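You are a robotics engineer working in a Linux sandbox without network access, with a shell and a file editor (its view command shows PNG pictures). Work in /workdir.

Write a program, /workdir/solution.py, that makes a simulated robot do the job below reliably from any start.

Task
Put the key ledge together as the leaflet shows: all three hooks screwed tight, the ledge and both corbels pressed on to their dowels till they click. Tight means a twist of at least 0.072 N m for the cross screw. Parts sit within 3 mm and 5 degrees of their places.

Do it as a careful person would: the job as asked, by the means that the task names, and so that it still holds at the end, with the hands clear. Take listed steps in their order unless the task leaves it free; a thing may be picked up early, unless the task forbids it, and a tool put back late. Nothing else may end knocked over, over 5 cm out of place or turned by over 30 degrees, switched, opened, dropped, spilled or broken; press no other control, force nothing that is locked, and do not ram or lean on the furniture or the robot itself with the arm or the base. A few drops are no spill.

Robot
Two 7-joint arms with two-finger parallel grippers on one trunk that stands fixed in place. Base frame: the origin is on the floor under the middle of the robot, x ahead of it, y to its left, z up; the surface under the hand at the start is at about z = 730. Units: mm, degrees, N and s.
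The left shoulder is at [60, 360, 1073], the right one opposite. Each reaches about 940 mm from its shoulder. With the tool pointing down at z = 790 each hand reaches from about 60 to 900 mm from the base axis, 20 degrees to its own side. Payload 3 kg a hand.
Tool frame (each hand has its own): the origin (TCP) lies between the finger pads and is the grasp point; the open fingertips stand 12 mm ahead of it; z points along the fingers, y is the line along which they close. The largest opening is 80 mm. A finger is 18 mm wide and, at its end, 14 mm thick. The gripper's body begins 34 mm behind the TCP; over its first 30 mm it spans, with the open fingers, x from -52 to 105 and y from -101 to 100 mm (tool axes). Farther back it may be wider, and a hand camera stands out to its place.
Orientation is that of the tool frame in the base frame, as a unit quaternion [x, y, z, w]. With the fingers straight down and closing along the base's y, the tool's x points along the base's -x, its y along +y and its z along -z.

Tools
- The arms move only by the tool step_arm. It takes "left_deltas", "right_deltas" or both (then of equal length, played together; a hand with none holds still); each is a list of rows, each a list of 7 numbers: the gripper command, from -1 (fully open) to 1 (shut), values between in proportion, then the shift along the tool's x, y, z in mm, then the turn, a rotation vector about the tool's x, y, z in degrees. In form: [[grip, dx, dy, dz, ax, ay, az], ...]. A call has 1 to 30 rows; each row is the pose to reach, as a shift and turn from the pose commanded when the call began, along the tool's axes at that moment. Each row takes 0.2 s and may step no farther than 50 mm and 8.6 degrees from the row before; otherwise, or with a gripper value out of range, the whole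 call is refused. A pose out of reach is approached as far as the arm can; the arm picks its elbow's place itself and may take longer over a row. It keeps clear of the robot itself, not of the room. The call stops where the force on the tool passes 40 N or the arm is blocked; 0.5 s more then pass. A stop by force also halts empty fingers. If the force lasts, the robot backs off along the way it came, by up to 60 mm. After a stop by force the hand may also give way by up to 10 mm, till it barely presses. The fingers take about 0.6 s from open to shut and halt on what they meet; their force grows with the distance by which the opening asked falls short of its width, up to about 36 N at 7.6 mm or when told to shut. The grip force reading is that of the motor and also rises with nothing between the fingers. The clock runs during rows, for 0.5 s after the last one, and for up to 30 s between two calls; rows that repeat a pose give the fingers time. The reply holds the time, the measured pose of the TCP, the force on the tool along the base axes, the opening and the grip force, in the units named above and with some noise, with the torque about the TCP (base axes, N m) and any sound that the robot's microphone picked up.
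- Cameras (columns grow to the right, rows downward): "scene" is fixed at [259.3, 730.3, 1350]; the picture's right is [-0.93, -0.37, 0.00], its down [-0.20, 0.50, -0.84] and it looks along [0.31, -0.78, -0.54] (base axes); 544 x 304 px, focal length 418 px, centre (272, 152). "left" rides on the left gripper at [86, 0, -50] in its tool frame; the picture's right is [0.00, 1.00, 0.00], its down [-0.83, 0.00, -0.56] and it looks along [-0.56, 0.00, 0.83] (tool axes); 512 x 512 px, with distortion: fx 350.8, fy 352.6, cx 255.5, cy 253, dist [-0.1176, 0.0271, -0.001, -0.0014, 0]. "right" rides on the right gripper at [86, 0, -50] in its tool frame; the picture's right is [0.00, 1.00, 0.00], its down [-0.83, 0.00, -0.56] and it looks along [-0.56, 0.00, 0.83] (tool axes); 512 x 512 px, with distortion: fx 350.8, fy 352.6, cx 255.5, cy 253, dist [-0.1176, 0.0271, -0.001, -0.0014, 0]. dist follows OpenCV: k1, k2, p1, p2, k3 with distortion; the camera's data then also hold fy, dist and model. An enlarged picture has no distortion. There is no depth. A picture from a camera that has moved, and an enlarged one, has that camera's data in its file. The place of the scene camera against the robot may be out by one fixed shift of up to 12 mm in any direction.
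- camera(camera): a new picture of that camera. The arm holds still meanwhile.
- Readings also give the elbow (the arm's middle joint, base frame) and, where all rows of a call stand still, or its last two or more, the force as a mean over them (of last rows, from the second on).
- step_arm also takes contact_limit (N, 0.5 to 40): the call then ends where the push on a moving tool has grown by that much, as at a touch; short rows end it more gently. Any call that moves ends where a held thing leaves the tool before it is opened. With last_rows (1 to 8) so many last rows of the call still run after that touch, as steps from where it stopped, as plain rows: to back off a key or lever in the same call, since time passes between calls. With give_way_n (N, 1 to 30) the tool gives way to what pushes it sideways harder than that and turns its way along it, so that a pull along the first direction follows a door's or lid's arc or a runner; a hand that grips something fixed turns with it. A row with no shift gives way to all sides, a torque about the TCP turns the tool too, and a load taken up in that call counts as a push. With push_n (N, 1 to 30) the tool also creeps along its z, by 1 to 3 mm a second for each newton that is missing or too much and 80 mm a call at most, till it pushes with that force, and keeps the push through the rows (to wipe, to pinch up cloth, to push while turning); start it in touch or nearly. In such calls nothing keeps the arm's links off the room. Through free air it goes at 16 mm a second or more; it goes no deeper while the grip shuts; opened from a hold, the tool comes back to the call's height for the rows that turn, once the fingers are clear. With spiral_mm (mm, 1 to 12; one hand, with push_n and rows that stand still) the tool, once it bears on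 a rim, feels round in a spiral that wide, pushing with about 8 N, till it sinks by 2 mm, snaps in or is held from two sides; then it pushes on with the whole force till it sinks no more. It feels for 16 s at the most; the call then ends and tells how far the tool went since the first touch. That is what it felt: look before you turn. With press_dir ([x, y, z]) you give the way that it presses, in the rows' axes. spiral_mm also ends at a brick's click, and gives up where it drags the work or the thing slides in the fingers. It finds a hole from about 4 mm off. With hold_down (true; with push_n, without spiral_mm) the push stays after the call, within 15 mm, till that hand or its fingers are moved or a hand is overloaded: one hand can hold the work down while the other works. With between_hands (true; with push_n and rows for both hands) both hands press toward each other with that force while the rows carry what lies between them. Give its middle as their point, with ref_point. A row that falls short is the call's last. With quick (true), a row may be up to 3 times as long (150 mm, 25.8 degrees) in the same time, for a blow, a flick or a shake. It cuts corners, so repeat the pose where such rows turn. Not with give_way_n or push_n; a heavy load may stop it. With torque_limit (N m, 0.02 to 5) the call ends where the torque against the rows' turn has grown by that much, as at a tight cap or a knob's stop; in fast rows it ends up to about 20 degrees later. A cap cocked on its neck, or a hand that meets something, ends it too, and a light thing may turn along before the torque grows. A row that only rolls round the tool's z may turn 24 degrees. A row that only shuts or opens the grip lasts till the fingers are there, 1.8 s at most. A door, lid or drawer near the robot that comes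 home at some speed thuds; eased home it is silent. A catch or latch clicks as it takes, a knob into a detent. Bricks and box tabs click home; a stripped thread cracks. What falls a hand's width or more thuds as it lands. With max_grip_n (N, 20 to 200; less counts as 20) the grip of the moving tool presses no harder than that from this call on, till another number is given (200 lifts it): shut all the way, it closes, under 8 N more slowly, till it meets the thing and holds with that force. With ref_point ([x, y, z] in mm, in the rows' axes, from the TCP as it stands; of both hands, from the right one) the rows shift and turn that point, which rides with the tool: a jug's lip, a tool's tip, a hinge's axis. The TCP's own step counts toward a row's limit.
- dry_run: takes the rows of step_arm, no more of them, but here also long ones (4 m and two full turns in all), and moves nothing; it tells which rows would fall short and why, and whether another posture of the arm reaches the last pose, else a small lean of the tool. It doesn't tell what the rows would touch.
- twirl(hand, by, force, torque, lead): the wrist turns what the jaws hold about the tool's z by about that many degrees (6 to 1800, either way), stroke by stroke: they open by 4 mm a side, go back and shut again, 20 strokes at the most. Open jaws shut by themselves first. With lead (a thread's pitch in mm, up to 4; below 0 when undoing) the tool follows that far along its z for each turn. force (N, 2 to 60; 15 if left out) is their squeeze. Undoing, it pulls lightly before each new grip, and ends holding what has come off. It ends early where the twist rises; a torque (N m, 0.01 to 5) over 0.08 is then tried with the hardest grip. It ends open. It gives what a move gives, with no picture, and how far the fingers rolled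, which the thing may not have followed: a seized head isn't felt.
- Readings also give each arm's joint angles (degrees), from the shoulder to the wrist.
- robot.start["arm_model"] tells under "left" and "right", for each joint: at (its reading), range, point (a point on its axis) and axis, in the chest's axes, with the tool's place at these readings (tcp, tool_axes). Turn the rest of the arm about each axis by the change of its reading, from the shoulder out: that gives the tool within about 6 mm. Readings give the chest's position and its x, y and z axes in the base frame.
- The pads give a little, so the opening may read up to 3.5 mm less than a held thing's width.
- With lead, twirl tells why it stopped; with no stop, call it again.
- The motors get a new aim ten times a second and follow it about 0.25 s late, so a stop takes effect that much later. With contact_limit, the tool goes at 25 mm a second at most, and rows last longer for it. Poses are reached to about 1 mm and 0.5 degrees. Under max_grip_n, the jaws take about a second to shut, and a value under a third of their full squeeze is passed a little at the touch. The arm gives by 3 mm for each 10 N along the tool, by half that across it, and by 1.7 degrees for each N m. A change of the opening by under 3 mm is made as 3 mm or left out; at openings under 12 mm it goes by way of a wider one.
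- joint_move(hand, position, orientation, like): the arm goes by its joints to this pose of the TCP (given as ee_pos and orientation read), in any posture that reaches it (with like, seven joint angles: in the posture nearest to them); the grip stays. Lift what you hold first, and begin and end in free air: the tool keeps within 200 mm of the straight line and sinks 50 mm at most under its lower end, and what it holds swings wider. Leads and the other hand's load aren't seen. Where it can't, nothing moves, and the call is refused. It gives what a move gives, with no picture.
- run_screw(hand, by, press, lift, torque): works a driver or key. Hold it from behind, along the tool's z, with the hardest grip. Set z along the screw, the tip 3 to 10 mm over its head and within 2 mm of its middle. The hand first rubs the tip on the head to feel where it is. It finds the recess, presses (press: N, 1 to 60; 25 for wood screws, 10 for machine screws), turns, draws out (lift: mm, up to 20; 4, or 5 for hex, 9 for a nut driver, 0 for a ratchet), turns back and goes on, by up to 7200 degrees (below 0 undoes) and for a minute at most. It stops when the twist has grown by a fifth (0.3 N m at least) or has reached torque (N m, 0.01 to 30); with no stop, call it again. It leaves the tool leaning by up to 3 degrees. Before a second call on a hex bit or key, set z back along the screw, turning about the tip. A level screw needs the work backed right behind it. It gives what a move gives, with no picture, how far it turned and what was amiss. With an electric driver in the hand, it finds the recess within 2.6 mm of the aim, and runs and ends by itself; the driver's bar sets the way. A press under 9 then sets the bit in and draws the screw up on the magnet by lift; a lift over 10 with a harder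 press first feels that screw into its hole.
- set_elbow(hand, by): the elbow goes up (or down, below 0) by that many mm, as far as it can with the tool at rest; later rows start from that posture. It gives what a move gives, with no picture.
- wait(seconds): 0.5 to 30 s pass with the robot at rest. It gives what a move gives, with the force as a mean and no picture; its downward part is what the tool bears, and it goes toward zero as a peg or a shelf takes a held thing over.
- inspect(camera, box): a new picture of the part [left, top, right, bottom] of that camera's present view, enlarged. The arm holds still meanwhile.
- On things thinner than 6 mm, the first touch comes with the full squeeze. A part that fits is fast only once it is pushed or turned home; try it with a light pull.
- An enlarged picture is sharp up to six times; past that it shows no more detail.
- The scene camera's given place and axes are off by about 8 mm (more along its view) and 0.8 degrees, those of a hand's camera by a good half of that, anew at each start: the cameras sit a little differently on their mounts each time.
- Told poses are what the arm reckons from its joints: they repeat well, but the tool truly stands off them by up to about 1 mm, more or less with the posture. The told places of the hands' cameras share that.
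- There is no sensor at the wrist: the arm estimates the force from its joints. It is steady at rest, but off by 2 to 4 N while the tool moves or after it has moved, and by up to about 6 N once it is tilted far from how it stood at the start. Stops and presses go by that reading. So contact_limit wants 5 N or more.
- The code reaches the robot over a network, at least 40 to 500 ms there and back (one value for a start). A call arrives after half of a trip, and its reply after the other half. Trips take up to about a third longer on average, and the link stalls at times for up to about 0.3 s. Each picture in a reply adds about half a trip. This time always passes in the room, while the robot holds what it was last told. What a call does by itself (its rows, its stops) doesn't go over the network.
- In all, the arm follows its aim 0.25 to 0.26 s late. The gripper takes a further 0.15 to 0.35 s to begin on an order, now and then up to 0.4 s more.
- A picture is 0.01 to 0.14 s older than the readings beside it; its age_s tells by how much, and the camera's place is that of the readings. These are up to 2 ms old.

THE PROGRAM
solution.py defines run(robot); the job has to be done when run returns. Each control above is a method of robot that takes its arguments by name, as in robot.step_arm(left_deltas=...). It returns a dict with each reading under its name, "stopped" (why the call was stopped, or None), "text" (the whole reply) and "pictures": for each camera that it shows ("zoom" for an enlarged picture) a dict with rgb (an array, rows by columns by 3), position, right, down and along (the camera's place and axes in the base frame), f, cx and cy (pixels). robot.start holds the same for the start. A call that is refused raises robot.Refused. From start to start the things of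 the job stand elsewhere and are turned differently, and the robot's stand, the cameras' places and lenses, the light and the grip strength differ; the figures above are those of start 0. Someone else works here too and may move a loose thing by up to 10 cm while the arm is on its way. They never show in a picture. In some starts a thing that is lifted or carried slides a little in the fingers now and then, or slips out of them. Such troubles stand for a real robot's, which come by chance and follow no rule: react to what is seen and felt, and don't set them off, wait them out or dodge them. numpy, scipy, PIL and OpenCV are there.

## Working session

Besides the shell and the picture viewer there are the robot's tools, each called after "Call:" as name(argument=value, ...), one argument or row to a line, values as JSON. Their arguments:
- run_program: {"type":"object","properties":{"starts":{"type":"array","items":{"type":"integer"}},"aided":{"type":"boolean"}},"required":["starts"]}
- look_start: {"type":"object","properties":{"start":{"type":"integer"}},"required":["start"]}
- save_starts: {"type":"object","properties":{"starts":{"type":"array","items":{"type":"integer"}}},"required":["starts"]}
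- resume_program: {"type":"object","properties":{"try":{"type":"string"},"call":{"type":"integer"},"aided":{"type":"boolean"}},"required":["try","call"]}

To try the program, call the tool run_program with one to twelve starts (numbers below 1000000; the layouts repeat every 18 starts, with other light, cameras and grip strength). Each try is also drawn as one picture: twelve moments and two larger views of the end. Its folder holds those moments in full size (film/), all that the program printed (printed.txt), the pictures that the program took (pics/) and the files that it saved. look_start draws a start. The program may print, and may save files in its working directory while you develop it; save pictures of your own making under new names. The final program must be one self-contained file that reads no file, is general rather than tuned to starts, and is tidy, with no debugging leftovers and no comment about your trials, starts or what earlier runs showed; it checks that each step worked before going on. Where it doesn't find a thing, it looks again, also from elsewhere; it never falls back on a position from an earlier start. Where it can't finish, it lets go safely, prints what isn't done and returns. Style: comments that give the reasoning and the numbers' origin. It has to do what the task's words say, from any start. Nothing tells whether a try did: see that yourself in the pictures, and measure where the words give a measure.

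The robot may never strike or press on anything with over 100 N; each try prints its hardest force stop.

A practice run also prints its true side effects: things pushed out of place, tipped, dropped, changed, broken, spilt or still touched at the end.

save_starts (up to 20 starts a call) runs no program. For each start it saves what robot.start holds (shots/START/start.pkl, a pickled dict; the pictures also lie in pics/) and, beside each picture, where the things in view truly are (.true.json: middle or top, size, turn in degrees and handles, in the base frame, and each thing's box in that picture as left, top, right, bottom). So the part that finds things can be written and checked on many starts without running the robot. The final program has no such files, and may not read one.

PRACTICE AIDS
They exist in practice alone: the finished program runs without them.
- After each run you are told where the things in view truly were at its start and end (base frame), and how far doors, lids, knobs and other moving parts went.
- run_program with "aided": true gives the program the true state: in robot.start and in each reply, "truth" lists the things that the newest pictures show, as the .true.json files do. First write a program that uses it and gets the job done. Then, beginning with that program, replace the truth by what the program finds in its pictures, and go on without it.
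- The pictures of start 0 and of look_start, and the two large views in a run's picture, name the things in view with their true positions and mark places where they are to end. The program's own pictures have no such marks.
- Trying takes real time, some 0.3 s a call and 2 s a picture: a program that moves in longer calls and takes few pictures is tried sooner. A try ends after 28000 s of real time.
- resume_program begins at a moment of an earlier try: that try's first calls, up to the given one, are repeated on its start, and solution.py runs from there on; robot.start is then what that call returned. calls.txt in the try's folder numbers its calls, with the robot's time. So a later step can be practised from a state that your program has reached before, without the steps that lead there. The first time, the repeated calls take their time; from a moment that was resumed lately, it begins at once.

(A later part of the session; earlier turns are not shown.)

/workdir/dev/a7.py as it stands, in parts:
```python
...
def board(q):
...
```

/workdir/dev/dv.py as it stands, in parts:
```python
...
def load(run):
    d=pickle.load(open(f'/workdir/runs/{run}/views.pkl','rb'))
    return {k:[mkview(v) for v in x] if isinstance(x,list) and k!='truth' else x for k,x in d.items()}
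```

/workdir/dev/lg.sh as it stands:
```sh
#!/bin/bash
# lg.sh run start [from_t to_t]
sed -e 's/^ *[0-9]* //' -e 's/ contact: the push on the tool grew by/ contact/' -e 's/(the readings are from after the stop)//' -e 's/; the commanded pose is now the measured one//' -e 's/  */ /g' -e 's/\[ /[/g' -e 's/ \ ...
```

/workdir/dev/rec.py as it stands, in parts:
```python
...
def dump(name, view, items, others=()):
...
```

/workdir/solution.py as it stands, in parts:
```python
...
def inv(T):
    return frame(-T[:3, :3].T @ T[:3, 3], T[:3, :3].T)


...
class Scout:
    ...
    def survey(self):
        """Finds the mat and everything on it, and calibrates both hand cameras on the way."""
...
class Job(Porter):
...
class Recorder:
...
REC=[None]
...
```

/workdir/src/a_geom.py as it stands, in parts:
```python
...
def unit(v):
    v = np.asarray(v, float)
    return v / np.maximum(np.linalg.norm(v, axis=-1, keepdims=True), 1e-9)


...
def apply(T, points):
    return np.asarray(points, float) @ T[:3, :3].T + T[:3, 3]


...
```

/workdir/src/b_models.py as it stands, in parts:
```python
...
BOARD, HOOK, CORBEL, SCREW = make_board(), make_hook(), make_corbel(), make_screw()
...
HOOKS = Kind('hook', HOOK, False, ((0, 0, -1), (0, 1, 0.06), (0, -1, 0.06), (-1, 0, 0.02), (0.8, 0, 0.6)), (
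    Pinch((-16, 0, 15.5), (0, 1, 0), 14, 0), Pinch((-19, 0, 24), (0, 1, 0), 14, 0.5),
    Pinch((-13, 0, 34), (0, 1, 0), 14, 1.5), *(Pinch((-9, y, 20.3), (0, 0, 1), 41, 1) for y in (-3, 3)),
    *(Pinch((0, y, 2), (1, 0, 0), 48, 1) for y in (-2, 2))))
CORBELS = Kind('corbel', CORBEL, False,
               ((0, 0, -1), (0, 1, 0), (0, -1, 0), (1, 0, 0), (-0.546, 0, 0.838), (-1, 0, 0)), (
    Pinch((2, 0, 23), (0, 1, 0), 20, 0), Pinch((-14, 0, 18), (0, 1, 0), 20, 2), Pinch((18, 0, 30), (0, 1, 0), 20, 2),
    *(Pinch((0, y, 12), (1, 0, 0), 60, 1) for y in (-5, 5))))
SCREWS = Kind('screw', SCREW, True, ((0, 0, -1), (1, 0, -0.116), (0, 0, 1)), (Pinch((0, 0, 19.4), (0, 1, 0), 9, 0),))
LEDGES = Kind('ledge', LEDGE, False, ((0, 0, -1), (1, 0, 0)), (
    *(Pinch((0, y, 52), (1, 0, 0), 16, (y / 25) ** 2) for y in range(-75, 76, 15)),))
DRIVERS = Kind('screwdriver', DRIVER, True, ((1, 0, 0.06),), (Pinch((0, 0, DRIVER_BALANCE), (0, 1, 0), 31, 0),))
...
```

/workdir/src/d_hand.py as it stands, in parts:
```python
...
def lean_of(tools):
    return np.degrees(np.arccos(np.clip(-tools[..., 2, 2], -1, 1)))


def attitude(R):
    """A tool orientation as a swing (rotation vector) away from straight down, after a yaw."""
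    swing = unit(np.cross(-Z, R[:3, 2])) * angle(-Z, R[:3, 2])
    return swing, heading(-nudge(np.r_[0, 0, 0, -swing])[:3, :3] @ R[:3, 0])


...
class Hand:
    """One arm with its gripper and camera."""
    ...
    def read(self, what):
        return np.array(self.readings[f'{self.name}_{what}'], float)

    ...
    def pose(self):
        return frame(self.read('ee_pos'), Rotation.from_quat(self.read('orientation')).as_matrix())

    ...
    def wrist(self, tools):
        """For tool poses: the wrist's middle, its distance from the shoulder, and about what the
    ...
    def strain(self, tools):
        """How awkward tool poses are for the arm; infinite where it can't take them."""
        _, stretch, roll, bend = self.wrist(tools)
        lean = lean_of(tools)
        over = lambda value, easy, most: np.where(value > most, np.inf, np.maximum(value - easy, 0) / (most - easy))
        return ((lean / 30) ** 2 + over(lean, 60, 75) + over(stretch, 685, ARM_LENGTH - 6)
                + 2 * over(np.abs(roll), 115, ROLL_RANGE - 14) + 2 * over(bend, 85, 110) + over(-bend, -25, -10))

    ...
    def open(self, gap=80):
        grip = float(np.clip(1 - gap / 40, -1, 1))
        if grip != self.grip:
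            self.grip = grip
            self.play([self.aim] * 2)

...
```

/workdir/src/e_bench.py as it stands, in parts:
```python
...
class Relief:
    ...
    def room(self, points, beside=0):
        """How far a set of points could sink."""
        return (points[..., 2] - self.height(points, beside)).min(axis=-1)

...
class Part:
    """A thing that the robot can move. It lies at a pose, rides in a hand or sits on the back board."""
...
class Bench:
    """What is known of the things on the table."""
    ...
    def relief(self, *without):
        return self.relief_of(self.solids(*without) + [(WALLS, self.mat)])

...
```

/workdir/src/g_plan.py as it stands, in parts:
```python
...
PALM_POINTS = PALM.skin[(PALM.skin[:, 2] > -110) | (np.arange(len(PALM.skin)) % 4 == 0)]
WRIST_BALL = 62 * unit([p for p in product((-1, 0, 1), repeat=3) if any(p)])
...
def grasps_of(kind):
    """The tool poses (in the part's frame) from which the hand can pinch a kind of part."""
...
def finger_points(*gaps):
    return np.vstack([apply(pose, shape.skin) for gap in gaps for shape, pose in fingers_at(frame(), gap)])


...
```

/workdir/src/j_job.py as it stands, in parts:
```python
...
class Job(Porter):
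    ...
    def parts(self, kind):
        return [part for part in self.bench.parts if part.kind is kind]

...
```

```bash
cd /workdir; cat dev/mont.py; python3 dev/mont.py /tmp/m.jpg 4 runs/023_start10/d0{23,24,25,08,18,33,29,04}_*.jpg; python3 - <<'E'
import pickle
st,tape=pickle.load(open('/workdir/runs/023_start1/tape.pkl','rb'))
for n,k,r in tape:
    if n=='run_screw' and 'twist' in r['text']: print(r['text'][:1500].split('truth')[0])
E
```

```text
import sys
from PIL import Image, ImageDraw
out=sys.argv[1]; n=int(sys.argv[2]); fs=sys.argv[3:]
rot=False
if fs[0]=='-r': rot=True; fs=fs[1:]
ims=[Image.open(f).convert('RGB') for f in fs]
if rot: ims=[i.rotate(180) for i in ims]
w=max(i.width for i in ims); h=max(i.height for i in ims)
W=Image.new('RGB',(w*n,h*((len(ims)+n-1)//n)))
d=ImageDraw.Draw(W)
for k,i in enumerate(ims):
    W.paste(i,(w*(k%n),h*(k//n))); d.text((w*(k%n)+3,h*(k//n)+3),fs[k].split('/')[-1],fill=(255,0,255))
W.save(out)
time: 559.2
left_ee_pos: [683.7, 162.0, 931.9]
left_orientation: [0.302, 0.953, -0.01, 0.019]
left_force: [1.1, -1.6, 0.6]
left_torque: [-0.15, 0.29, -0.09]
left_finger_gap: 31.8
left_finger_force: 35.8
left_joint angles: [5.6, 26.5, 13.0, 104.3, -6.3, 47.7, -13.8]
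left_elbow: [270.2, 321.2, 1320.0]
right_ee_pos: [380.5, -362.1, 999.6]
right_orientation: [0.0, 1.0, 0.003, 0.001]
right_force: [0.8, 0.5, 0.6]
right_torque: [0.23, 0.25, 0.16]
right_finger_gap: 59.9
right_finger_force: 0.1
right_joint angles: [-27.8, -41.0, 29.1, 163.5, 23.2, 55.9, -18.5]
right_elbow: [-55.8, -253.1, 1359.0]
chest position: [0.2, 0.2, 1073.1]
chest axes: [[1.0, 0.0, -0.0002], [0.0, 1.0, -0.0001], [0.0002, 0.0001, 1.0]]
turned: 423.0
stopped: the twist has grown
```

View /tmp/m.jpg

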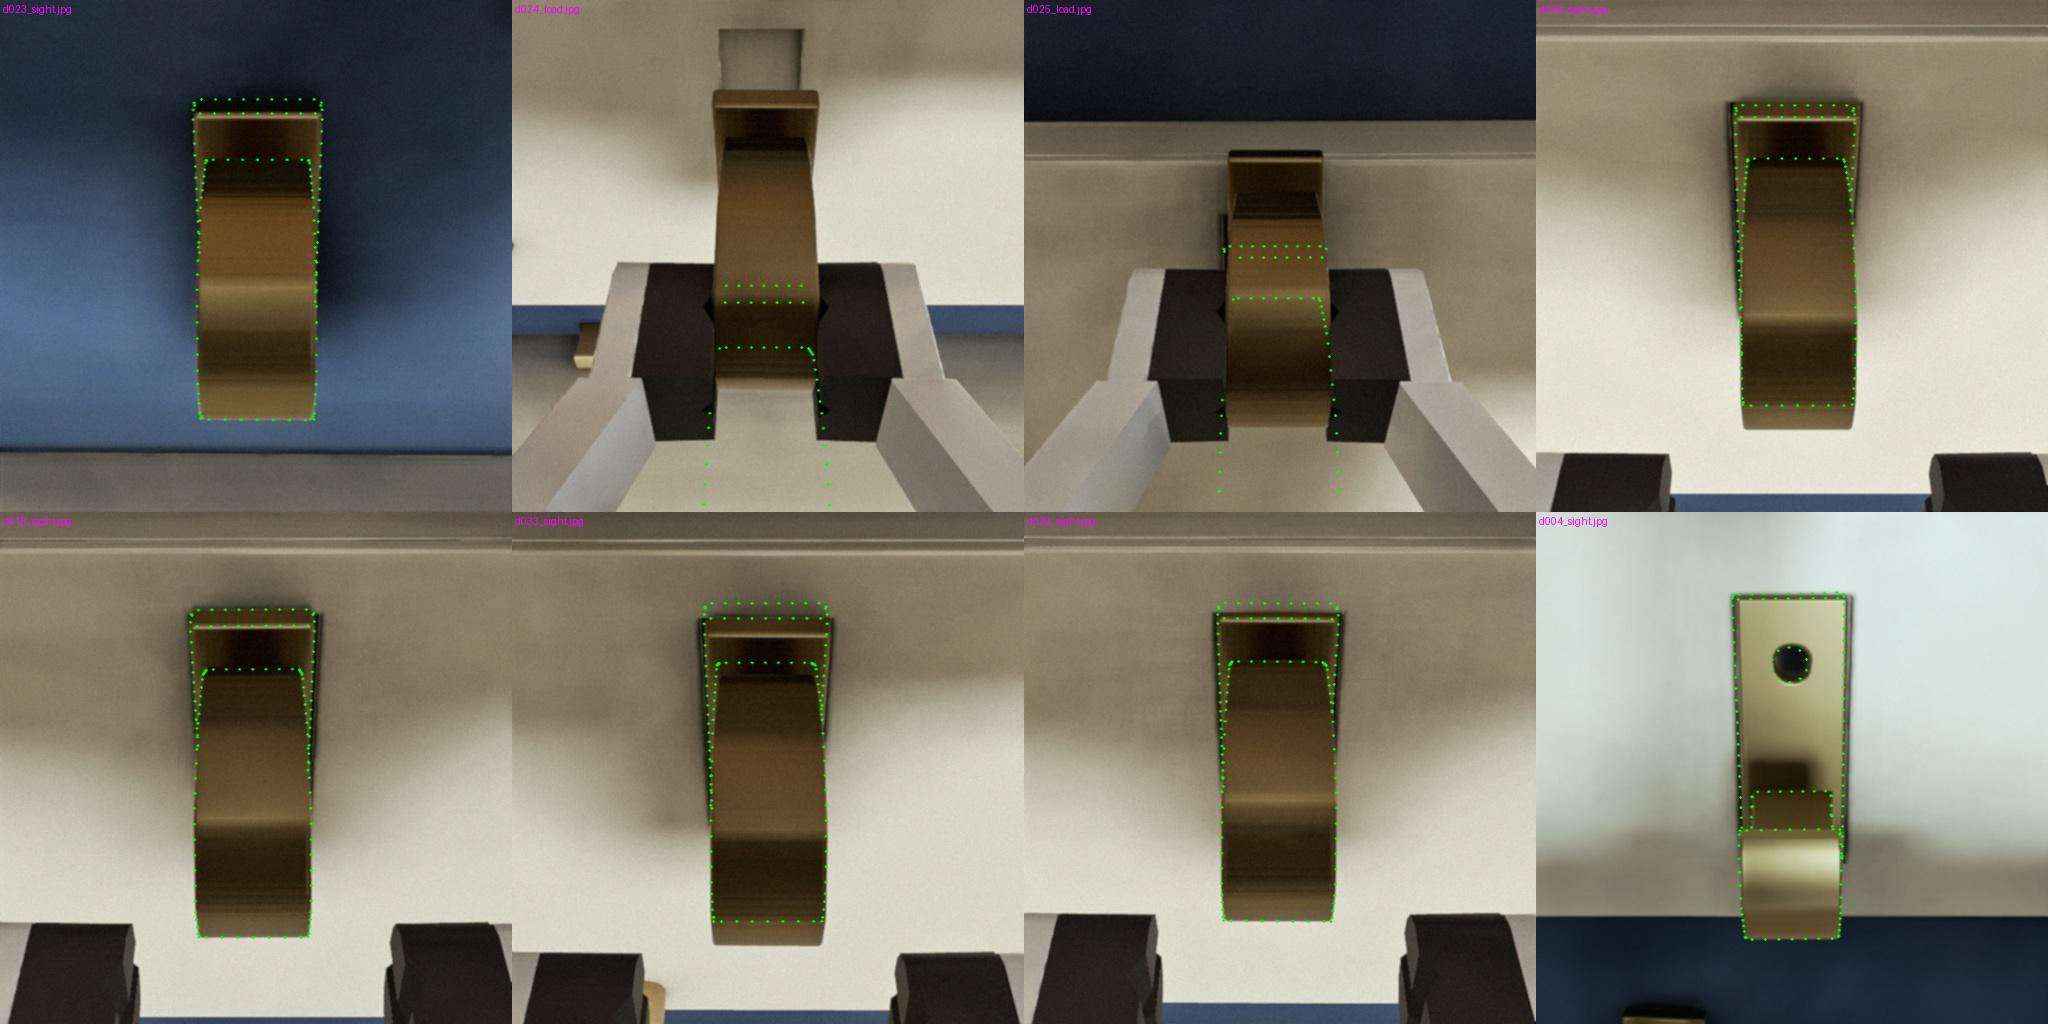

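```bash
cd /workdir; sed -i 's/^sed -e/sed -e "s,stops so far: [0-9]*\\, the hardest at [0-9]* N,," -e/' dev/lg.sh; sed -i 's/| awk/| grep -v "\\] *$ " | grep -v -E "^ \\[[0-9]+ [a-z_]+ t=[0-9.None]*\\] *$" | awk/' dev/lg.sh; dev/lg.sh 023 10 600 | grep -v -e dry_run -e classify -e ' review' -e 'force on the tool changed' -e ' board ' | cut -c1-170 | head -48; echo; dev/lg.sh 023 15 300 | grep -v -e dry_run -e classify -e ' review' -e 'force on the tool changed' -e ' board ' -e ' leg ' -e hook | cut -c1-170 | tail -32
```

```text
t600 load screw [0.85 -0.11 0.6] [-0.26 -0.96 -0.05] 1.00 7.80 #35
t602 load screw [-0.02 0.07 -0.02] [0.15 0.17 0.03] 1.00 7.80 #36
t602 hole [-0.37 -0.19 0.2] 0.88 #37
t613 lowered [-0.25 -0.19 16.22] [-0.35 -0.19 0.42] [0.9 0.6 -0.1] 
t616 sight screw [0.41 0.19 1.02] [0.76 0.17 0.] 1.00 #38
 TRUE screw(633, -39, 756)y86t0 screw(473, -152, 733)y-64t82 screw(478, -37, 741)y-50t0 board(644, -134, 753)y-90t0 board(640, -133, 741)y-90t0
t616 leg 0.84 0.01 0.80 0.03 
t622 sight screw [-0.21 -0.1 0.05] [-0.43 -1.57 0.01] 0.99 #39
t631 gripped right 7.80 9 [-0.34 0.47 0.48] lean 0.00 [-1.4 1.6 0.6] 
 [435 step_arm t=634.9] | stopped in row 8 (right hand): the held thing left the tool
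t635 TROUBLE the right hand has lost its load 
t663 found screw [543.64 -79.29 750.61] [-0. 0. 1.] 
t663 leg 12.80 2.23 2.50 1.84 
t674 sight screw [-0.82 0.09 0.46] [-0.01 -0.47 -0.02] 0.86 #40
t682 gripped right 7.80 9 [-0.17 -0.29 -0.22] lean 42.10 [0. -0.9 1.4] 
 [475 step_arm t=691.2] right hand out of reach, approached as far as the arm can: row 1 (row 1: joint 5, 7 at its end (1 is at the shoulder); short by 4.0 mm and 7.0 deg
t691 TROUBLE the right arm didn't get there (out of reach) 
t706 put screw [0.25 0.15 -0.21] [0.1 0.9 0.7] 
t726 leg 0.86 0.03 0.80 0.03 
t733 sight screw [0.2 -0.55 0.25] [-0.25 -0.09 0.01] 1.00 #41
t741 gripped right 7.80 9 [-0.22 0.39 0.54] lean 0.00 [-1.9 1.9 0.6] 
t745 load screw [0.04 0.05 0.56] [0.58 -0.24 -0.] 0.99 7.80 #42
t748 load screw [-0.19 0.02 0.08] [0.04 -0.24 0.] 1.00 7.80 #43
t748 hole [-0.29 -0.11 0.2] 0.85 #44
t758 lowered [0.16 -0.24 16.08] [-0.24 -0.74 -0.32] [-0.9 -0.6 -0.8] 
t761 sight screw [-0.33 -0.24 -1.4] [-0.1 -1.06 0.] 0.98 #45
 TRUE screw(633, -39, 756)y86t0 screw(474, -153, 733)y-65t82 screw(633, -134, 756)y-25t0 board(644, -134, 753)y-90t0 board(640, -133, 741)y-90t0
t761 leg 13.19 2.64 2.50 1.84 
t761 leg 13.94 3.86 2.50 1.36 
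t761 leg 13.94 3.86 2.50 1.36 
t780 sight screw [0.07 -0.67 0.] [0.02 0.76 -0.82] 0.95 #46
t787 gripped left 7.80 9 [0.21 0.25 -0.38] lean 46.60 [0.2 2. 0.2] 
t797 load screw [-1.72 -0.03 1.12] [-0.05 1.85 0.05] 0.89 7.80 #47
t803 put screw [0.08 0.52 0.48] [-0.3 0.9 -0.4] 
t806 leg 1.22 0.00 0.80 0.42 
t818 sight screw [-0.42 0.46 0.94] [-0.08 -0.1 -0.] 1.00 #48
t825 gripped right 7.80 9 [0.21 -0.07 0.07] lean 0.00 [-0.3 1.3 -0.2] 
 [555 step_arm t=829.9] | stopped in row 15 (right hand): the held thing left the tool
t830 TROUBLE the right hand has lost its load 
t856 found screw [560.81 -224.75 750.92] [-0. 0. 1.] 
t856 leg 1.22 0.00 0.80 0.42 
t862 sight screw [-0.03 -0. 0.4] [0.05 -0.44 -0.01] 1.00 #49
t871 gripped right 7.80 9 [0.31 0.36 -0.02] lean 0.00 [-1.2 1.2 1.1] 
t880 load screw [-1.03 0.03 0.71] [0.68 -0.61 0.] 0.97 7.80 #50
t882 load screw [0.74 0.03 -0.37] [0.08 -0.95 -0.] 1.00 7.80 #51
t882 hole [-0.75 0.15 0.75] 0.97 #52
t892 lowered [0.18 -0.12 15.37] [0.18 0.28 -1.03] [-2.4 0.3 -2.1] 
t895 sight screw [0.02 -0.29 -1.07] [0.2 -1.4 0.] 0.98 #53

t430 load screw [0.04 0.06 0.54] [0.83 -1.04 0.] 1.00 8.00 #22
t433 load screw [-0.32 0.06 0.21] [0.15 0.13 0.] 0.99 8.00 #23
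t433 hole [0.08 -0.36 0.59] 0.81 #24
t448 lowered [-0.23 0.28 16.14] [0.07 0.48 -0.06] [0.3 1.3 -0.4] 
t451 sight screw [0.47 -0.14 0.79] [-0.37 0.18 -0.] 0.98 #25
 TRUE screw(568, 103, 749)y-49t0 screw(600, 48, 749)y-112t0 screw(684, 112, 756)y178t0 board(695, 17, 753)y-90t0 board(690, 17, 741)y-90t0
t459 sight screw [-0.34 -0.15 -0.08] [0.03 0.06 0.] 1.00 #26
t467 gripped right 7.80 9 [-0.15 0.07 0.13] lean 0.00 [1. 1.5 -0.7] 
 [305 step_arm t=469.6] stopped in row 4 (right hand): the held thing left the tool
t470 TROUBLE the right hand has lost its load 
t500 found screw [564.11 92.88 743.23] [-0.98 -0.01 0.19] 
t507 sight screw [-0.04 -0.26 -0.47] [-0.43 0.29 0.] 0.98 #27
t516 gripped left 7.80 9 [0.38 -0.36 -0.52] lean 0.00 [0.3 -0.7 -0.2] 
t521 load screw [-0.21 0.13 0.88] [0.85 -1. 0.] 1.00 7.80 #28
t523 load screw [-0.08 0.03 0.03] [0.13 0.14 0.] 0.97 7.80 #29
t523 hole [0.32 -0.11 0.4] 0.83 #30
t539 lowered [0.12 -0.59 16.05] [0.22 -0.09 -0.45] [1.3 -0.5 0.9] 
t542 sight screw [0.1 -0.15 -0.58] [0.09 -1.52 0.] 1.00 #31
 TRUE screw(564, 93, 741)y-52t82 screw(684, -78, 756)y-141t0 screw(684, 112, 756)y178t0 board(695, 17, 753)y-90t0 board(690, 17, 741)y-90t0
t557 sight screw [-0.58 0.43 -0.06] [1.93 -0.91 2.78] 1.00 #32
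t564 gripped right 7.80 9 [0.05 0.05 1.16] lean 31.34 [0.8 1.7 1.] 
t571 load screw [0.65 0.02 -0.42] [0.04 0.18 0.06] 1.00 7.80 #33
t577 put screw [0.41 0.03 1.44] [-0.7 0.6 0.8] 
t587 sight screw [0.43 -0.31 1.19] [0.11 0.17 -0.01] 0.99 #34
t596 gripped right 7.80 9 [-0.47 0.27 0.04] lean 0.00 [0.9 2.5 0.9] 
t600 load screw [-0.02 -0.06 0.36] [-0.32 -0.74 -0.] 1.00 7.80 #35
t603 load screw [-0.01 -0.02 0.01] [-0.07 0.11 -0.] 0.99 7.80 #36
t603 hole [0.08 -0.39 0.49] 0.83 #37
t619 lowered [0.38 -0.25 16.1] [-0.72 0.15 -0.8] [0.9 1.5 -0.1] 
t622 sight screw [-0.25 0.25 -1.34] [0.94 -1.28 0.] 0.97 #38
 TRUE screw(683, 17, 756)y-29t0 screw(684, -78, 756)y-141t0 screw(683, 112, 756)y178t0 board(694, 17, 753)y-90t0 board(690, 17, 741)y-90t0
end; robot time 629.4 cpu 29
```

```bash
cd /workdir; cat > dev/w1.py <<'E'
import glob,pickle,sys
DEBUG=lambda *a,**k:None
exec(''.join(open(f).read() for f in sorted(glob.glob('src/[a-g]_*.py'))))
np.set_printoptions(suppress=True,precision=0,linewidth=200)
rows=[]
for f in sorted(glob.glob('runs/02[23]_start*/tape.pkl')):
    st,tape=pickle.load(open(f,'rb'))
    class Rb: start=st
    rd=dict(st); hands=[Hand(Rb,n,rd) for n in('left','right')]; last={}
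    for name,kw,r in tape:
        if isinstance(r,str) or 'left_ee_pos' not in r: continue
        rd.update(r)
        for h in hands:
            j=h.read('joint angles')
            if h.name in last and np.abs(j-last[h.name]).max()<6: continue
            last[h.name]=j; T=h.pose; mid,stretch,roll,bend=h.wrist(T)
            back=T[:3,3]-207*T[:3,2]; d=h.shoulder-back; e=0.65*d+290*Z; fore=-unit(e)
            inward=unit(d-fore*(d@fore)); side=np.cross(fore,inward)
            rows.append([h.side,*T[:3,3],lean_of(T),stretch,roll,bend,np.degrees(np.arctan2(T[:3,2]@side,T[:3,2]@inward)),*j,h.strain(T)])
R=np.array(rows); pickle.dump(R,open('/tmp/w1.pkl','wb')); print(len(R))
print('side x y z lean stretch roll bend twist J1..J7 strain')
for r in R[(np.abs(R[:,13])>70)|(R[:,14]<-12)|(np.abs(R[:,9])>70)|(np.abs(R[:,11])>70)|(R[:,12]>170)][:45]: print(r)
E
python3 dev/w1.py
```

```text
1046
side x y z lean stretch roll bend twist J1..J7 strain
[   1.  430.  148.  755.   25.  334.  -64.   34.  -45.   -9.   30.   38.  144.   76.    4. -142.    1.]
[   1.  428.  197.  754.   25.  318.  -71.   36.  -45.  -14.   28.   36.  147.   75.    8. -146.    1.]
[   1.  521.   23.  987.   47.  416.  -64.   51.  -61.  -45.   22.   78.  133.   48.   26. -104.    2.]
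[   1.  380.  440. 1000.    0.  275.   31.   46.   -0. -147.   49.  132.  160.  -39.   63.   17.    0.]
[  -1.  522.  -79.  892.   45.  398.  -72.   50.   62.    6.   15.   19.  134.   74.   37. -130.    2.]
[   1.  520.   23.  992.   47.  415.  -63.   51.  -61.  -39.   14.   71.  132.   59.   32. -110.    2.]
[ -1. 480.  -2. 827.  15. 491.  -6.  58. -15.  71.  30. -28. 121.   1.  40. -60.   0.]
[  -1.  450. -151.  806.   42.  293.   -4.   27.  -97.   46.   16.  -15.  146. -133.   25.  -16.    2.]
[  -1.  462. -152.  777.   42.  317.   -3.   26.  -99.   44.   23.  -13.  142. -137.   26.  -11.    2.]
[  -1.  508. -215.  820.   38.  311.  -39.   15.   97.  -48.   36.   53.  135. -163.    9. -209.    2.]
[  -1.  511. -234.  877.   38.  289.  -29.   17.   84.  -57.   28.   61.  135. -163.   -0. -206.    2.]
[  -1.  462. -152.  820.   42.  296.   -6.   26.  -96.  -60.   73.   74.  155. -140.   77.  -72.    2.]
[  -1.  462. -152.  767.   42.  322.   -1.   26. -101.  -56.   75.   66.  151. -148.   76.  -68.    2.]
[  -1.  463. -152.  807.   42.  302.   -4.   26.  -98.  -59.   72.   72.  154. -142.   76.  -70.    2.]
[  -1.  387. -161.  943.    5.  288.   74.   40.   -3.  -70.   82.  103.  153.  -79.   88.   78.    0.]
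[  -1.  368. -207.  923.   15.  207.   46.   21.   -0. -111.   35.  122.  170.  -62.   29.   42.    0.]
[  -1.  482. -250.  942.    5.  353.  -38.   49.    7.  -86.   46.   98.  145.  -52.   55.  -41.    0.]
[ -1. 544. -79. 768.   0. 482. -90.  46.   0. -32.  64.  62. 117. -75.  55. -91.   0.]
[  -1.  632. -134.  775.    1.  535. -112.   49.   -1.  -34.   68.   62.  106.  -74.   60. -118.    0.]
[  -1.  381. -441. 1000.    0.  276.   31.   46.    0. -144.   52.  129.  160.  -42.   66.   19.    0.]
[   1.  444. -132.  856.   46.  469.  -17.   44.   66.  -71.  -45.  124.  124.  -38.    9.  -69.    2.]
[   1.  446. -152.  805.   47.  498.  -18.   45.   70.  -74.  -55.  128.  117.  -38.    8.  -69.    2.]
[   1.  462. -152.  745.   47.  524.  -16.   42.   73.  -79.  -63.  130.  111.  -36.    4.  -67.    2.]
[   1.  525. -213.  790.   35.  588.  -39.   33.  -48.  -94.  -63.  132.   91.  101.   51. -101.    1.]
[  -1.  525. -222.  840.    0.  398.  106.   46.    0. -111.  -23.  131.  138.   36.   31.   36.    0.]
[  -1.  524. -222.  806.    0.  401.  106.   44.    0. -115.  -28.  137.  137.   43.   28.   31.    0.]
[  -1.  569. -224.  835.    0.  439.   13.   48.    0. -127.  -25.  144.  131.   28.   31.  -52.    0.]
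[  -1.  568. -225.  894.    0.  439.   13.   52.   -0. -120.  -17.  136.  132.   19.   38.  -46.    0.]
[  -1.  490. -167.  942.    5.  383.  110.   49.   -6.  -96.    4.  121.  143.  -14.   38.   70.    0.]
[  -1.  444. -255.  924.   15.  260.   45.   26.   -0. -113.   24.  118.  162.  -53.   23.   38.    0.]
[  -1.  550. -319.  943.    5.  406.  -36.   52.    6.  -84.   40.   89.  136.  -46.   52.  -44.    0.]
[  -1.  632. -229.  790.    2.  499. -121.   46.   -2.  -46.   61.   62.  114.  -73.   55. -124.    0.]
[  -1.  380. -439. 1001.    0.  277.   31.   47.   -0. -145.   51.  130.  160.  -41.   65.   18.    0.]
[  -1.  380. -439. 1002.    0.  278.   32.   47.   -0. -145.   50.  130.  160.  -40.   65.   18.    0.]
[  1. 297. 483. 878.  10. 204.  82.  41. -11. -55. -25.  32. 174.  34.  39.  24.   0.]
[  1. 289. 497. 877.  10. 204.   7.  41.  11. -70. -34.  58. 174.  35.  39. -70.   0.]
[   1.  401.  512.  862.   10.  310.   85.   48.  -10. -111.  -24.   90.  153.   49.   45.   13.    0.]
[   1.  394.  527.  862.   10.  310.    4.   48.    9. -106.  -14.   86.  157.   13.   32.  -57.    0.]
[   1.  404.  488.  877.   10.  304.   85.   49.  -10. -100.  -27.   83.  154.   49.   48.   13.    0.]
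[  1. 398. 503. 877.  10. 304.   5.  49.  10. -92. -18.  76. 157.  18.  36. -61.   0.]
[   1.  398.  534.  863.   10.  316.   85.   49.  -10. -116.  -24.   92.  152.   48.   45.   13.    0.]
[   1.  389.  548.  863.   10.  314.    4.   49.   10. -112.  -13.   88.  156.   12.   32.  -56.    0.]
[   1.  398.  528.  863.   10.  314.   85.   49.  -10. -114.  -24.   91.  152.   48.   45.   14.    0.]
[   1.  390.  543.  863.   10.  314.    5.   49.   10. -110.  -14.   88.  156.   12.   33.  -56.    0.]
[  1. 387. 499. 878.  10. 292.  85.  48. -10. -99. -28.  80. 156.  51.  49.  12.   0.]
```

```bash
cd /workdir; cat dev/fake.py dev/fk.sh; cat dev/k2.py; ls runs | sed 's/_start.*//' | uniq -c | tail -8; nproc
```

```text
# crude offline stand-in for the robot, to catch logic errors: python3 dev/fake.py START [slip_at_call ...]
import sys, os, json, pickle, shutil
sys.path.insert(0,'/workdir'); s=int(sys.argv[1]); SLIPS=[int(a) for a in sys.argv[2:]]
d=f'/tmp/fake_start{s}'; shutil.rmtree(d,ignore_errors=True); os.makedirs(d); os.chdir(d)
import solution as S
from solution import *
rng=np.random.default_rng(s)
def truth(s):
    p=f'/workdir/runs/022_start{s}/views.pkl'
    if os.path.exists(p): return pickle.load(open(p,'rb'))['truth']
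    seen={}
    for c in ['scene','left','right']:
        for t in json.load(open(f'/workdir/shots/{s}/pics/000_{c}.true.json'))['things']: seen[(t['name'],tuple(t['centre']))]=t
    return list(seen.values())
class Fake:
    class Refused(Exception): pass
    def __init__(f):
        f.start=pickle.load(open(f'/workdir/shots/{s}/start.pkl','rb')); T=truth(s); f.t=0; f.grips=0
        f.B=B=frame([t for t in T if t['name']=='back board'][0]['centre'][:2]+[738]); f.fixed=[(MAT,B),(BOARD,B),(LEAFLET,B@frame((190,0,-8)))]
        f.ground=Relief(730,f.fixed[:2]); f.things=[[LEDGES,B@frame((120,0,0))],[DRIVERS,B@frame((-4,-290,12),resting(DRIVERS.rests[0],0))]]
        for k,n in ((HOOKS,3),(SCREWS,3),(CORBELS,2)):
            L=[t for t in T if t['name'].split()[-1]==k.name]
            L+=[dict(centre=apply(B,(-100,-170-40*i,0)),yaw=0,tilt=0) for i in range(n-len(L))]
            for t in L:
                R=resting(k.rests[1 if t['tilt']>75 else 0],t['yaw']+90+(160 if k is SCREWS else 0)); f.things.append([k,f.ground.settle(k.shape,frame(np.array(t['centre'])-R@k.shape.middle,R))])
        f.h={n:Hand(f,n,dict(f.start)) for n in ('left','right')}
        for h in f.h.values(): h.T,h.g,h.thing,h.age=h.pose,80,None,0
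    def reply(f,stopped=None,pictures={},text=''):
        r=dict(stopped=stopped,text=text+(f'stopped: {stopped}' if stopped else ''),time=round(f.t,1),pictures=pictures)
        for n,h in f.h.items(): r.update({n+'_ee_pos':h.T[:3,3].tolist(),n+'_orientation':Rotation.from_matrix(h.T[:3,:3]).as_quat().tolist(),n+'_finger_gap':h.g,n+'_force':[0,0,0]})
        return r
    def floor(f,th):
        k,p=th
        for seat in SEATS.get(k,()):
            if np.linalg.norm((f.B@seat-p)[:2,3])<2.5: return p[2,3]-(f.B@seat)[2,3]
        if k is SCREWS and any(np.linalg.norm((f.B@seat-p)[:2,3])<9 for seat in SEATS[k]): return p[2,3]-758
        return f.ground.room(apply(p,k.shape.skin))
    def drop(f,h,scatter=False):
        th=h.thing; h.thing=None
        if any(o.thing is th for o in f.h.values()): return
        if scatter:
            th[1]=frame(th[1][:3,3]+rng.normal(0,15,3),resting(th[0].rests[0 if th[0] in (LEDGES,DRIVERS) else rng.integers(2)],rng.uniform(0,360)))
            if abs(th[1][0,3]-f.B[0,3])<85: th[1][0,3]=f.B[0,3]-200
        th[1]=shifted(th[1],-Z*f.floor(th)); log('   FAKE dropped',th[0].name,th[1][:3,3]-f.B[:3,3],th[1][2,:3])
    def step_arm(f,contact_limit=None,push_n=None,**kw):
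        n='left' if 'left_deltas' in kw else 'right'; h=f.h[n]; rows=np.array(kw[n+'_deltas']); T0=h.T; prev=frame(); f.t+=.7+.2*len(rows)
        assert len(rows)<=30
        for r in rows:
            N=nudge(r[1:])
            if np.linalg.norm((N-prev)[:3,3])>50 or turn_between(N,prev)>8.6: raise f.Refused('row too long')
            prev=N; old=h.T; h.T=T0@N; want=40*(1-r[0])
            if h.strain(h.T)==np.inf: log('   FAKE strain',n,h.T[:3,3],attitude(h.T),h.wrist(h.T)[1:])
            if h.thing:
                h.thing[1]=h.T@h.rel; low=f.floor(h.thing)
                if push_n: low=-low
                if low<-.3 and h.T[2,3]<old[2,3] or push_n:
                    h.T=shifted(h.T,-f.floor(h.thing)*Z); h.thing[1]=h.T@h.rel; return f.reply('contact',text='sound: a click\n'*bool(push_n or (contact_limit or 0)>20))
                h.age+=1
                if h.age==22 and f.grips in SLIPS: f.drop(h,True); h.g=0; return f.reply('the held thing left the tool')
                if want>h.g: f.drop(h); h.g=want
            elif want<h.g:
                for th in f.things:
                    p=apply(inv(h.T)@th[1],th[0].shape.skin); m=(abs(p[:,0])<8.7)&(p[:,2]>-6.4)&(p[:,2]<12)&(abs(p[:,1])<h.g/2)
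                    if m.any() and np.ptp(p[m,1])>want:
                        h.thing,h.g,h.age=th,np.ptp(p[m,1])-.5,0; h.rel=inv(h.T)@th[1]; f.grips+=1; break
                else: h.g=want
            else: h.g=want
            low=f.ground.room(apply(h.T,np.vstack([finger_points(h.g),PALM_POINTS])))
            if low<0: h.T=shifted(h.T,-low*Z); return f.reply('contact' if contact_limit else 'force')
        return f.reply()
    def dry_run(f,**kw): return f.reply()
    def wait(f,seconds): f.t+=seconds; return f.reply()
    def run_screw(f,hand,**kw):
        f.t+=60; tip=apply(f.h[hand].thing[1],DRIVER_TIP*Z); th=min(f.things,key=lambda t:np.linalg.norm(t[1][:3,3]-tip)+100*(t[0] is not SCREWS)); log('   FAKE tip',tip-th[1][:3,3])
        low=738+PLATE_TOP-18; th[1][2,3]=max(low,th[1][2,3]-3); h=f.h[hand]; h.T=shifted(h.T,Z*(th[1][2,3]+19-tip[2])); h.thing[1]=h.T@h.rel
        return f.reply(FAKE_TIGHT if th[1][2,3]==low else None,text='turned: 800\n')
    def camera(f,camera,box=None):
        h=f.h[camera]; C=h.T@h.mount; p={**f.start['pictures'][camera],'position':C[:3,3],'right':C[:3,0],'down':C[:3,1],'along':C[:3,2]}; f.t+=.3
        if box:
            k=512/(box[2]-box[0]); p.update(f=p['f']*k,fy=p['fy']*k,cx=(p['cx']-box[0])*k,cy=(p['cy']-box[1])*k,dist=np.zeros(5))
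        im=p['rgb']=np.full((512,512,3),(200,170,120),np.uint8); v=View(p,h.T,h.mount,h.g)
        m=np.mgrid[0:512,0:512][::-1].reshape(2,-1).T[::1]; m=np.stack(np.meshgrid(np.arange(0,512,4),np.arange(0,512,4)),-1).reshape(-1,2)
        q=apply(inv(f.B),v.on_level(m,738)); blue=((q[:,0]>-157)&(q[:,0]<147)&(abs(q[:,1])<337)).reshape(128,128)
        w=cv2.GaussianBlur(cv2.resize(blue.astype(np.float32),(512,512)),(0,0),14 if box else 3)[...,None]; im[:]=im*(1-w)+w*np.array((110,130,190))
        items=f.fixed+[(k.shape,p_) for k,p_ in f.things]
        for sh,po in items+[(PADS[a],h.T@frame(a*h.g/2*Y)) for a in (1,-1)]:
            pts,tan=v.visible(sh,po,[o for o in items if o[1] is not po and o[0] is not MAT and np.linalg.norm(o[1][:3,3]-po[:3,3])<(o[0].size+sh.size)/2+60]+v.fingers if sh.pieces else ())
            e=np.stack([apply(po,pts+k*sh.spacing*tan) for k in (-.5,.5)],1)
            if len(e): cv2.polylines(im,list(np.rint(v.project(e)*16).astype(np.int32)),False,(30,30,30),1,cv2.LINE_AA,4)
        return f.reply(pictures={'zoom' if box else camera:p})
    def inspect(f,camera,box): return f.camera(camera,box)
FAKE_TIGHT='the twist rose'
f=Fake(); S.run(f)
print(s,'FAKE END',[(k.name[0],(p[:3,3]-f.B[:3,3]).round().tolist()) for k,p in f.things]); os.system('grep -E "TROUBLE|Error|^ +[0-9]+ end" log.txt | cut -c1-200')
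#!/bin/bash
# fk.sh "0" "6 3" ... : two at a time
export OMP_NUM_THREADS=1 OPENBLAS_NUM_THREADS=1
printf '%s\n' "$@" | xargs -P2 -I{} sh -c 'timeout 540 python3 /workdir/dev/fake.py {} 2>&1 | grep -v "^Trouble" | tail -14 | cut -c1-330'
exec(open('dev/dv.py').read())
def startviews(s):
    st=pickle.load(open(f'shots/{s}/start.pkl','rb'))
    class R: start=st
    return [Hand(R,n,dict(st)).lens for n in ('left','right')]
def truth(s):
    seen={}
    for c in ['scene','left','right']:
        for t in json.load(open(f'shots/{s}/pics/000_{c}.true.json'))['things']: seen[(t['name'],tuple(t['centre']))]=t
    return list(seen.values())
def make(s):
    sh=Shape(5); a=np.radians(s[1]); f=np.array([s[0],0,s[3]]); u=np.array([np.sin(a),0,np.cos(a)])*297; w=s[2]*Y
    sh.loop(np.array([f-w,f+w,f+w+u,f-w+u])); return sh
if __name__=='__main__':
    ims=[]
    for s in (0,5,10,12,13,16):
        t=[t for t in truth(s) if t['name']=='leaflet'][0]; P=frame(t['centre'][:2]+[730],rot(Z,t['yaw']+90))
        v=startviews(s)[1 if s in (0,16,13) else 0]; ims.append(overlay(v,[(make([-96.5,27,210,0]),P)],1,r=20)[::-1,::-1])
    sheet(ims,3)
      1 014
      1 015
      1 016
      1 017
      1 018
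      1 019
     12 022
     12 023
2
```

```bash
cd /workdir; mkdir -p benches; cat > dev/rb.py <<'E'
# replays a try's survey with that try's own program and keeps the bench: rb.py run start
import sys,os,pickle,shutil,importlib.util
run,s=sys.argv[1],sys.argv[2]; src=f'/workdir/runs/{run}_start{s}'
d=f'/tmp/rb_start{s}'; shutil.rmtree(d,ignore_errors=True); os.makedirs(d); os.chdir(d)
spec=importlib.util.spec_from_file_location('S',src+'/solution.py'); S=importlib.util.module_from_spec(spec); spec.loader.exec_module(S)
S.REPLAY=(src+'/tape.pkl',10**6)
class Rb:
    start={}; Refused=type('Refused',(Exception,),{})
rec=S.REC[0]=S.Recorder(Rb); job=S.Job(rec); job.survey(); b=job.bench
pickle.dump(dict(start={k:v for k,v in rec.start.items()},mat=b.mat,board=b.board,leaflet=b.leaflet,parts=[(p.kind.name,p.pose) for p in b.parts]),open(f'/workdir/benches/{s}.pkl','wb'))
print(s,b.board[:3,3],(S.inv(b.mat)@b.leaflet)[:3,3],[p.kind.name for p in b.parts if p.lost])
E
export OMP_NUM_THREADS=1 OPENBLAS_NUM_THREADS=1; printf '%s\n' 0 1 2 3 5 6 8 9 10 11 14 15 | xargs -P2 -I{} sh -c 'timeout 200 python3 dev/rb.py 023 {} 2>&1 | tail -1'
```

```text
0 [644.7  -33.44 738.24] [188.85 -75.96  -6.88] []
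1 [695.19  67.99 738.05] [171.81 -22.33  -7.69] []
2 [644.64  17.19 738.5 ] [190.73  88.98  -7.06] []
3 [694.84  66.86 738.5 ] [192.67  81.85  -7.88] []
5 [645.66 -82.47 738.91] [180.72  17.44  -7.56] []
6 [ 644.48 -133.92  738.79] [185.5  -45.95  -7.19] []
9 [745.14 -82.77 738.56] [185.66  75.64  -7.13] []
8 [644.38 -32.72 737.82] [176.12 -22.59  -7.81] []
10 [ 645.15 -132.99  739.01] [184.9   51.58  -7.3 ] []
11 [695.01 -83.46 738.96] [175.42  29.73  -7.54] []
15 [695.01  17.02 738.45] [175.87  64.01  -6.82] []
14 [694.98  16.84 738.68] [179.82  17.15  -8.07] ['corbel']
```

```bash
cd /workdir; cat > dev/bn.py <<'E'
import glob,pickle,sys,time
last=[None]
def DEBUG(*a,**k): last[0]=a
exec(''.join(open(f).read() for f in sorted(glob.glob('/workdir/src/[a-z]_*.py'))))
np.set_printoptions(suppress=True,precision=1,linewidth=200)
KINDS={k.name:k for k in (HOOKS,SCREWS,CORBELS,LEDGES,DRIVERS)}
def load(s):
    d=pickle.load(open(f'/workdir/benches/{s}.pkl','rb'))
    class Rb: start=d['start']
    job=Job(Rb); b=job.bench=Bench(d['mat'],d['board']); b.leaflet=d['leaflet']; b.parts=[Part(KINDS[n],p) for n,p in d['parts']]
    return job
E
cat > /tmp/c8.py <<'E'
exec(open('/workdir/dev/bn.py').read())
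job=load(8); b=job.bench
c=[p for p in job.parts(CORBELS) if abs(p.pose[2,2])<.5][0]; print((inv(b.mat)@c.pose).round(2), apply(inv(b.mat)@c.pose,CORBEL.corners).min(0),apply(inv(b.mat)@c.pose,CORBEL.corners).max(0))
g=grasps_of(CORBELS); tools=c.pose@g.tools; r=b.relief(c); h=job.left
for T,w,cost in zip(tools,g.widths,g.costs):
    if lean_of(T)<70 and w>50 and cost<1.9:
        f=apply(T,finger_points(w,w+12))
        print(w,cost,round(lean_of(T)),round(attitude(T)[1]),np.array(h.wrist(T)[1:]),round(float(h.strain(T)),1),'fing',round(r.room(f,1),1),'palm',round(r.room(apply(T,PALM_POINTS),4)),'wrist',round(r.room(h.wrist(T)[0]+WRIST_BALL,9)))
E
python3 /tmp/c8.py | awk 'NR<6 || NR%3==0' | head -50
```

```text
[[  0.3  -0.    0.9 164.9]
 [  0.9   0.   -0.3 253.8]
 [  0.    1.    0.    1.7]
 [  0.    0.    0.    1. ]] [155.7 219.4  -8.3] [225.6 282.4  12.2]
60 1.0 61 -18 [ 627.5 -117.6   20.7] 4.5 fing -62.1 palm -69 wrist 74
60 1.3 61 -18 [ 624.5 -117.6   20.8] 4.5 fing -62.4 palm -64 wrist 76
60 1.3 51 -18 [616.9 -95.9   9.8] inf fing -54.0 palm -57 wrist 121
60 1.3 41 -18 [616.1  -7.2   7.8] inf fing -46.6 palm -52 wrist 60
60 1.3 31 -18 [624.2  25.1  18.1] 1.5 fing -5.7 palm -46 wrist 47
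60 1.3 21 -18 [641.   32.9  29.8] 0.5 fing -4.9 palm -41 wrist 67
60 1.3 11 -18 [665.4  36.1  41.5] 0.1 fing -3.7 palm -37 wrist 99
60 1.3 1 -18 [695.9  37.9  52.9] 0.4 fing -2.3 palm -32 wrist 137
60 1.3 9 -18 [731.   38.9  64. ] inf fing -3.6 palm 25 wrist 108
60 1.3 19 -18 [769.1  39.5  74.7] inf fing -4.8 palm 9 wrist 122
60 1.3 29 -18 [808.6  39.8  85. ] inf fing -5.6 palm -53 wrist 123
60 1.0 61 162 [627.5  62.4  20.7] 4.4 fing -62.4 palm -69 wrist 74
60 1.0 51 162 [619.8  84.1   9.7] inf fing -55.1 palm -61 wrist 119
60 1.0 41 162 [618.7 172.8   7.8] inf fing -46.1 palm -55 wrist 58
60 1.0 31 162 [ 626.5 -154.9   18.1] inf fing -8.3 palm -49 wrist 45
60 1.0 21 162 [ 642.7 -147.1   29.7] 2.3 fing -7.7 palm -45 wrist 64
60 1.0 11 162 [ 666.5 -143.9   41.4] 1.8 fing -6.7 palm -40 wrist 96
60 1.0 1 162 [ 696.5 -142.1   52.8] 2.0 fing -5.3 palm -35 wrist 134
60 1.0 9 162 [ 731.  -141.1   63.8] inf fing -6.5 palm -25 wrist 105
60 1.0 19 162 [ 768.5 -140.5   74.5] inf fing -9.7 palm 9 wrist 119
60 1.0 29 162 [ 807.5 -140.2   84.8] inf fing -8.2 palm -52 wrist 122
60 1.8 39 162 [ 849.8 -140.    95.1] inf fing -3.9 palm -1330 wrist 26
60 1.8 61 -18 [ 617.  -117.2   20.5] 4.5 fing -52.2 palm -52 wrist 87
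60 1.8 51 -18 [609.6 -94.    9.5] inf fing -45.1 palm -45 wrist 132
60 1.8 41 -18 [609.7  -4.9   8.1] inf fing -36.1 palm -39 wrist 70
60 1.8 31 -18 [618.8  25.4  18.7] 1.5 fing -23.3 palm -32 wrist 60
60 1.8 21 -18 [636.6  33.   30.4] 0.5 fing 7.9 palm -28 wrist 80
60 1.8 11 -18 [662.   36.2  42.1] 0.1 fing 9.2 palm -24 wrist 112
60 1.8 1 -18 [693.5  37.9  53.5] 0.3 fing 10.7 palm -19 wrist 150
60 1.8 9 -18 [729.5  38.8  64.6] inf fing 9.4 palm 38 wrist 121
60 1.8 19 -18 [768.3  39.5  75.3] inf fing 8.1 palm 20 wrist 135
60 1.8 29 -18 [808.3  39.8  85.6] inf fing 7.0 palm -42 wrist 133
60 1.8 39 -18 [848.4  40.   95.5] inf fing 6.1 palm -1323 wrist 36
60 1.8 49 -18 [887.3  40.  105.1] inf fing 5.5 palm -1370 wrist -46
60 1.3 61 162 [619.9  62.8  20.4] 4.4 fing -52.3 palm -57 wrist 86
60 1.3 51 162 [612.5  86.    9.5] inf fing -45.1 palm -49 wrist 130
60 1.3 41 162 [612.3 175.1   8.1] inf fing -36.6 palm -42 wrist 68
60 1.3 31 162 [ 621.  -154.6   18.6] inf fing 4.3 palm -36 wrist 57
60 1.3 21 162 [ 638.3 -147.    30.3] 2.3 fing 5.1 palm -31 wrist 77
60 1.3 11 162 [ 663.1 -143.8   42. ] 1.8 fing 6.3 palm -27 wrist 109
60 1.3 1 162 [ 694.1 -142.1   53.4] 1.9 fing 7.7 palm -22 wrist 147
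60 1.3 9 162 [ 729.4 -141.2   64.4] inf fing 6.4 palm -12 wrist 118
60 1.3 19 162 [ 767.6 -140.5   75.1] inf fing 5.2 palm 16 wrist 132
60 1.3 29 162 [ 807.2 -140.2   85.4] inf fing 4.4 palm -41 wrist 133
60 1.3 39 162 [ 846.8 -140.    95.4] inf fing 3.8 palm -1308 wrist 37
60 1.3 49 162 [ 885.4 -140.   105. ] inf fing 3.6 palm -1365 wrist -42
```

```bash
cd /workdir; cat > dev/dist.py <<'E'
import glob,pickle,sys,numpy as np
for f in sorted(glob.glob(f'runs/{sys.argv[1]}_start*/tape.pkl')):
    st,tape=pickle.load(open(f,'rb')); seen={}; out=[]; held={'left':None,'right':None}; picks={'left':0,'right':0}; near={}
    for n,(name,kw,r) in enumerate(tape,1):
        if isinstance(r,str) or 'left_ee_pos' not in r: continue
        for h in held:
            g=r[h+'_finger_force']>10 and r[h+'_finger_gap']>3
            if g and held[h] is None: held[h]=r['time']; picks[h]+=1
            if 'left the tool' in (r['stopped'] or '') and h in r['stopped']: out.append(f"SLIP {h} t={r['time']} after {r['time']-(held[h] or 0):.1f}s z={r[h+'_ee_pos'][2]:.0f}")
            if not g: held[h]=None
        for t in r.get('truth') or []:
            k=t.get('id') or t['name']; c=np.array(t['centre'])
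            if sys.argv[2:] and n==1: print(t)
            seen.setdefault(k,[])
            if all(np.linalg.norm(c-p)>6 for p in seen[k]):
                d=min(np.linalg.norm(c-r[h+'_ee_pos']) for h in held)
                if len(seen[k])>={'hook':3,'screw':3,'corbel':2}.get(k.split()[-1],1) and d>130 and sum(picks.values())<=1: out.append(f"moved {k} {c} t={r['time']}")
                seen[k].append(c)
    print(f.split('/')[1],picks,out)
E
python3 dev/dist.py 023; python3 dev/dist.py 022 | grep moved; cat runs/023_start9/printed.txt | head; dev/lg.sh 023 9 200 | grep -v -e dry_run -e classify -e ' review' -e 'force on the tool changed' -e ' board ' -e ' leg ' | grep -B3 -A8 "left the tool" | cut -c1-200
```

```text
023_start0 {'left': 3, 'right': 2} []
023_start1 {'left': 3, 'right': 2} []
023_start10 {'left': 2, 'right': 22} ['SLIP left t=315.8 after 315.8s z=1000', 'SLIP right t=315.8 after 3.3s z=817', 'SLIP left t=634.9 after 634.9s z=1000', 'SLIP right t=634.9 after 3.6s z=835', 'SLIP left t=829.9 after 829.9s z=1002', 'SLIP right t=829.9 after 5.1s z=835']
023_start11 {'left': 1, 'right': 2} []
023_start14 {'left': 2, 'right': 2} []
023_start15 {'left': 10, 'right': 4} ['SLIP left t=469.6 after 469.6s z=999', 'SLIP right t=469.6 after 3.0s z=834']
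023_start2 {'left': 3, 'right': 0} []
023_start3 {'left': 8, 'right': 8} []
023_start5 {'left': 8, 'right': 8} ['SLIP left t=558.6 after 1.2s z=792']
023_start6 {'left': 2, 'right': 2} []
023_start8 {'left': 1, 'right': 0} []
023_start9 {'left': 3, 'right': 3} ['SLIP left t=489.4 after 489.4s z=1000', 'SLIP right t=489.4 after 214.0s z=975']
Trouble: the right hand has lost its load.
 [205 run_screw t=482.9] turned: 323.0 | stopped: the twist has grown
t483 driven [1.88 -1.57 15.18] [-0.05 -0.22 0.] -26.71 
 TRUE hook(719, 11, 774)y-90t0 hook(603, -33, 758)y-88t0 hook(606, 216, 758)y131t0 screw(732, 12, 751)y-117t0 screw(643, -71, 749)y-40t0 board(744, -83, 753)y-89t0 board(740, -83, 741)y-90t0
 [207 step_arm t=489.4] heard: thud | stopped in row 20 (right hand): the held thing left the tool
t489 TROUBLE the right hand has lost its load 
t506 found screwdriver [549.36 5.69 743.19] [-1. -0. -0.06] 
t519 sight screwdriver [0.16 0.81 -0.94] [0.1 -0.03 -0.11] 0.65 #27
t526 gripped right 27.40 31 [0.25 0.5 -0.3] lean 21.80 [-1.2 0.4 -0.8] 
t532 load screwdriver [-1.05 -0.11 -3.06] [-0.03 -1.57 -0.16] 0.66 27.40 #28
t538 put screwdriver [0.28 0.39 4.35] [0.8 1.2 -0.2] 
t541 sight screwdriver [2.64 0.48 -1.03] [0.01 -0.64 0.43] 0.68 #29
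t541 driver back 0.68 
```

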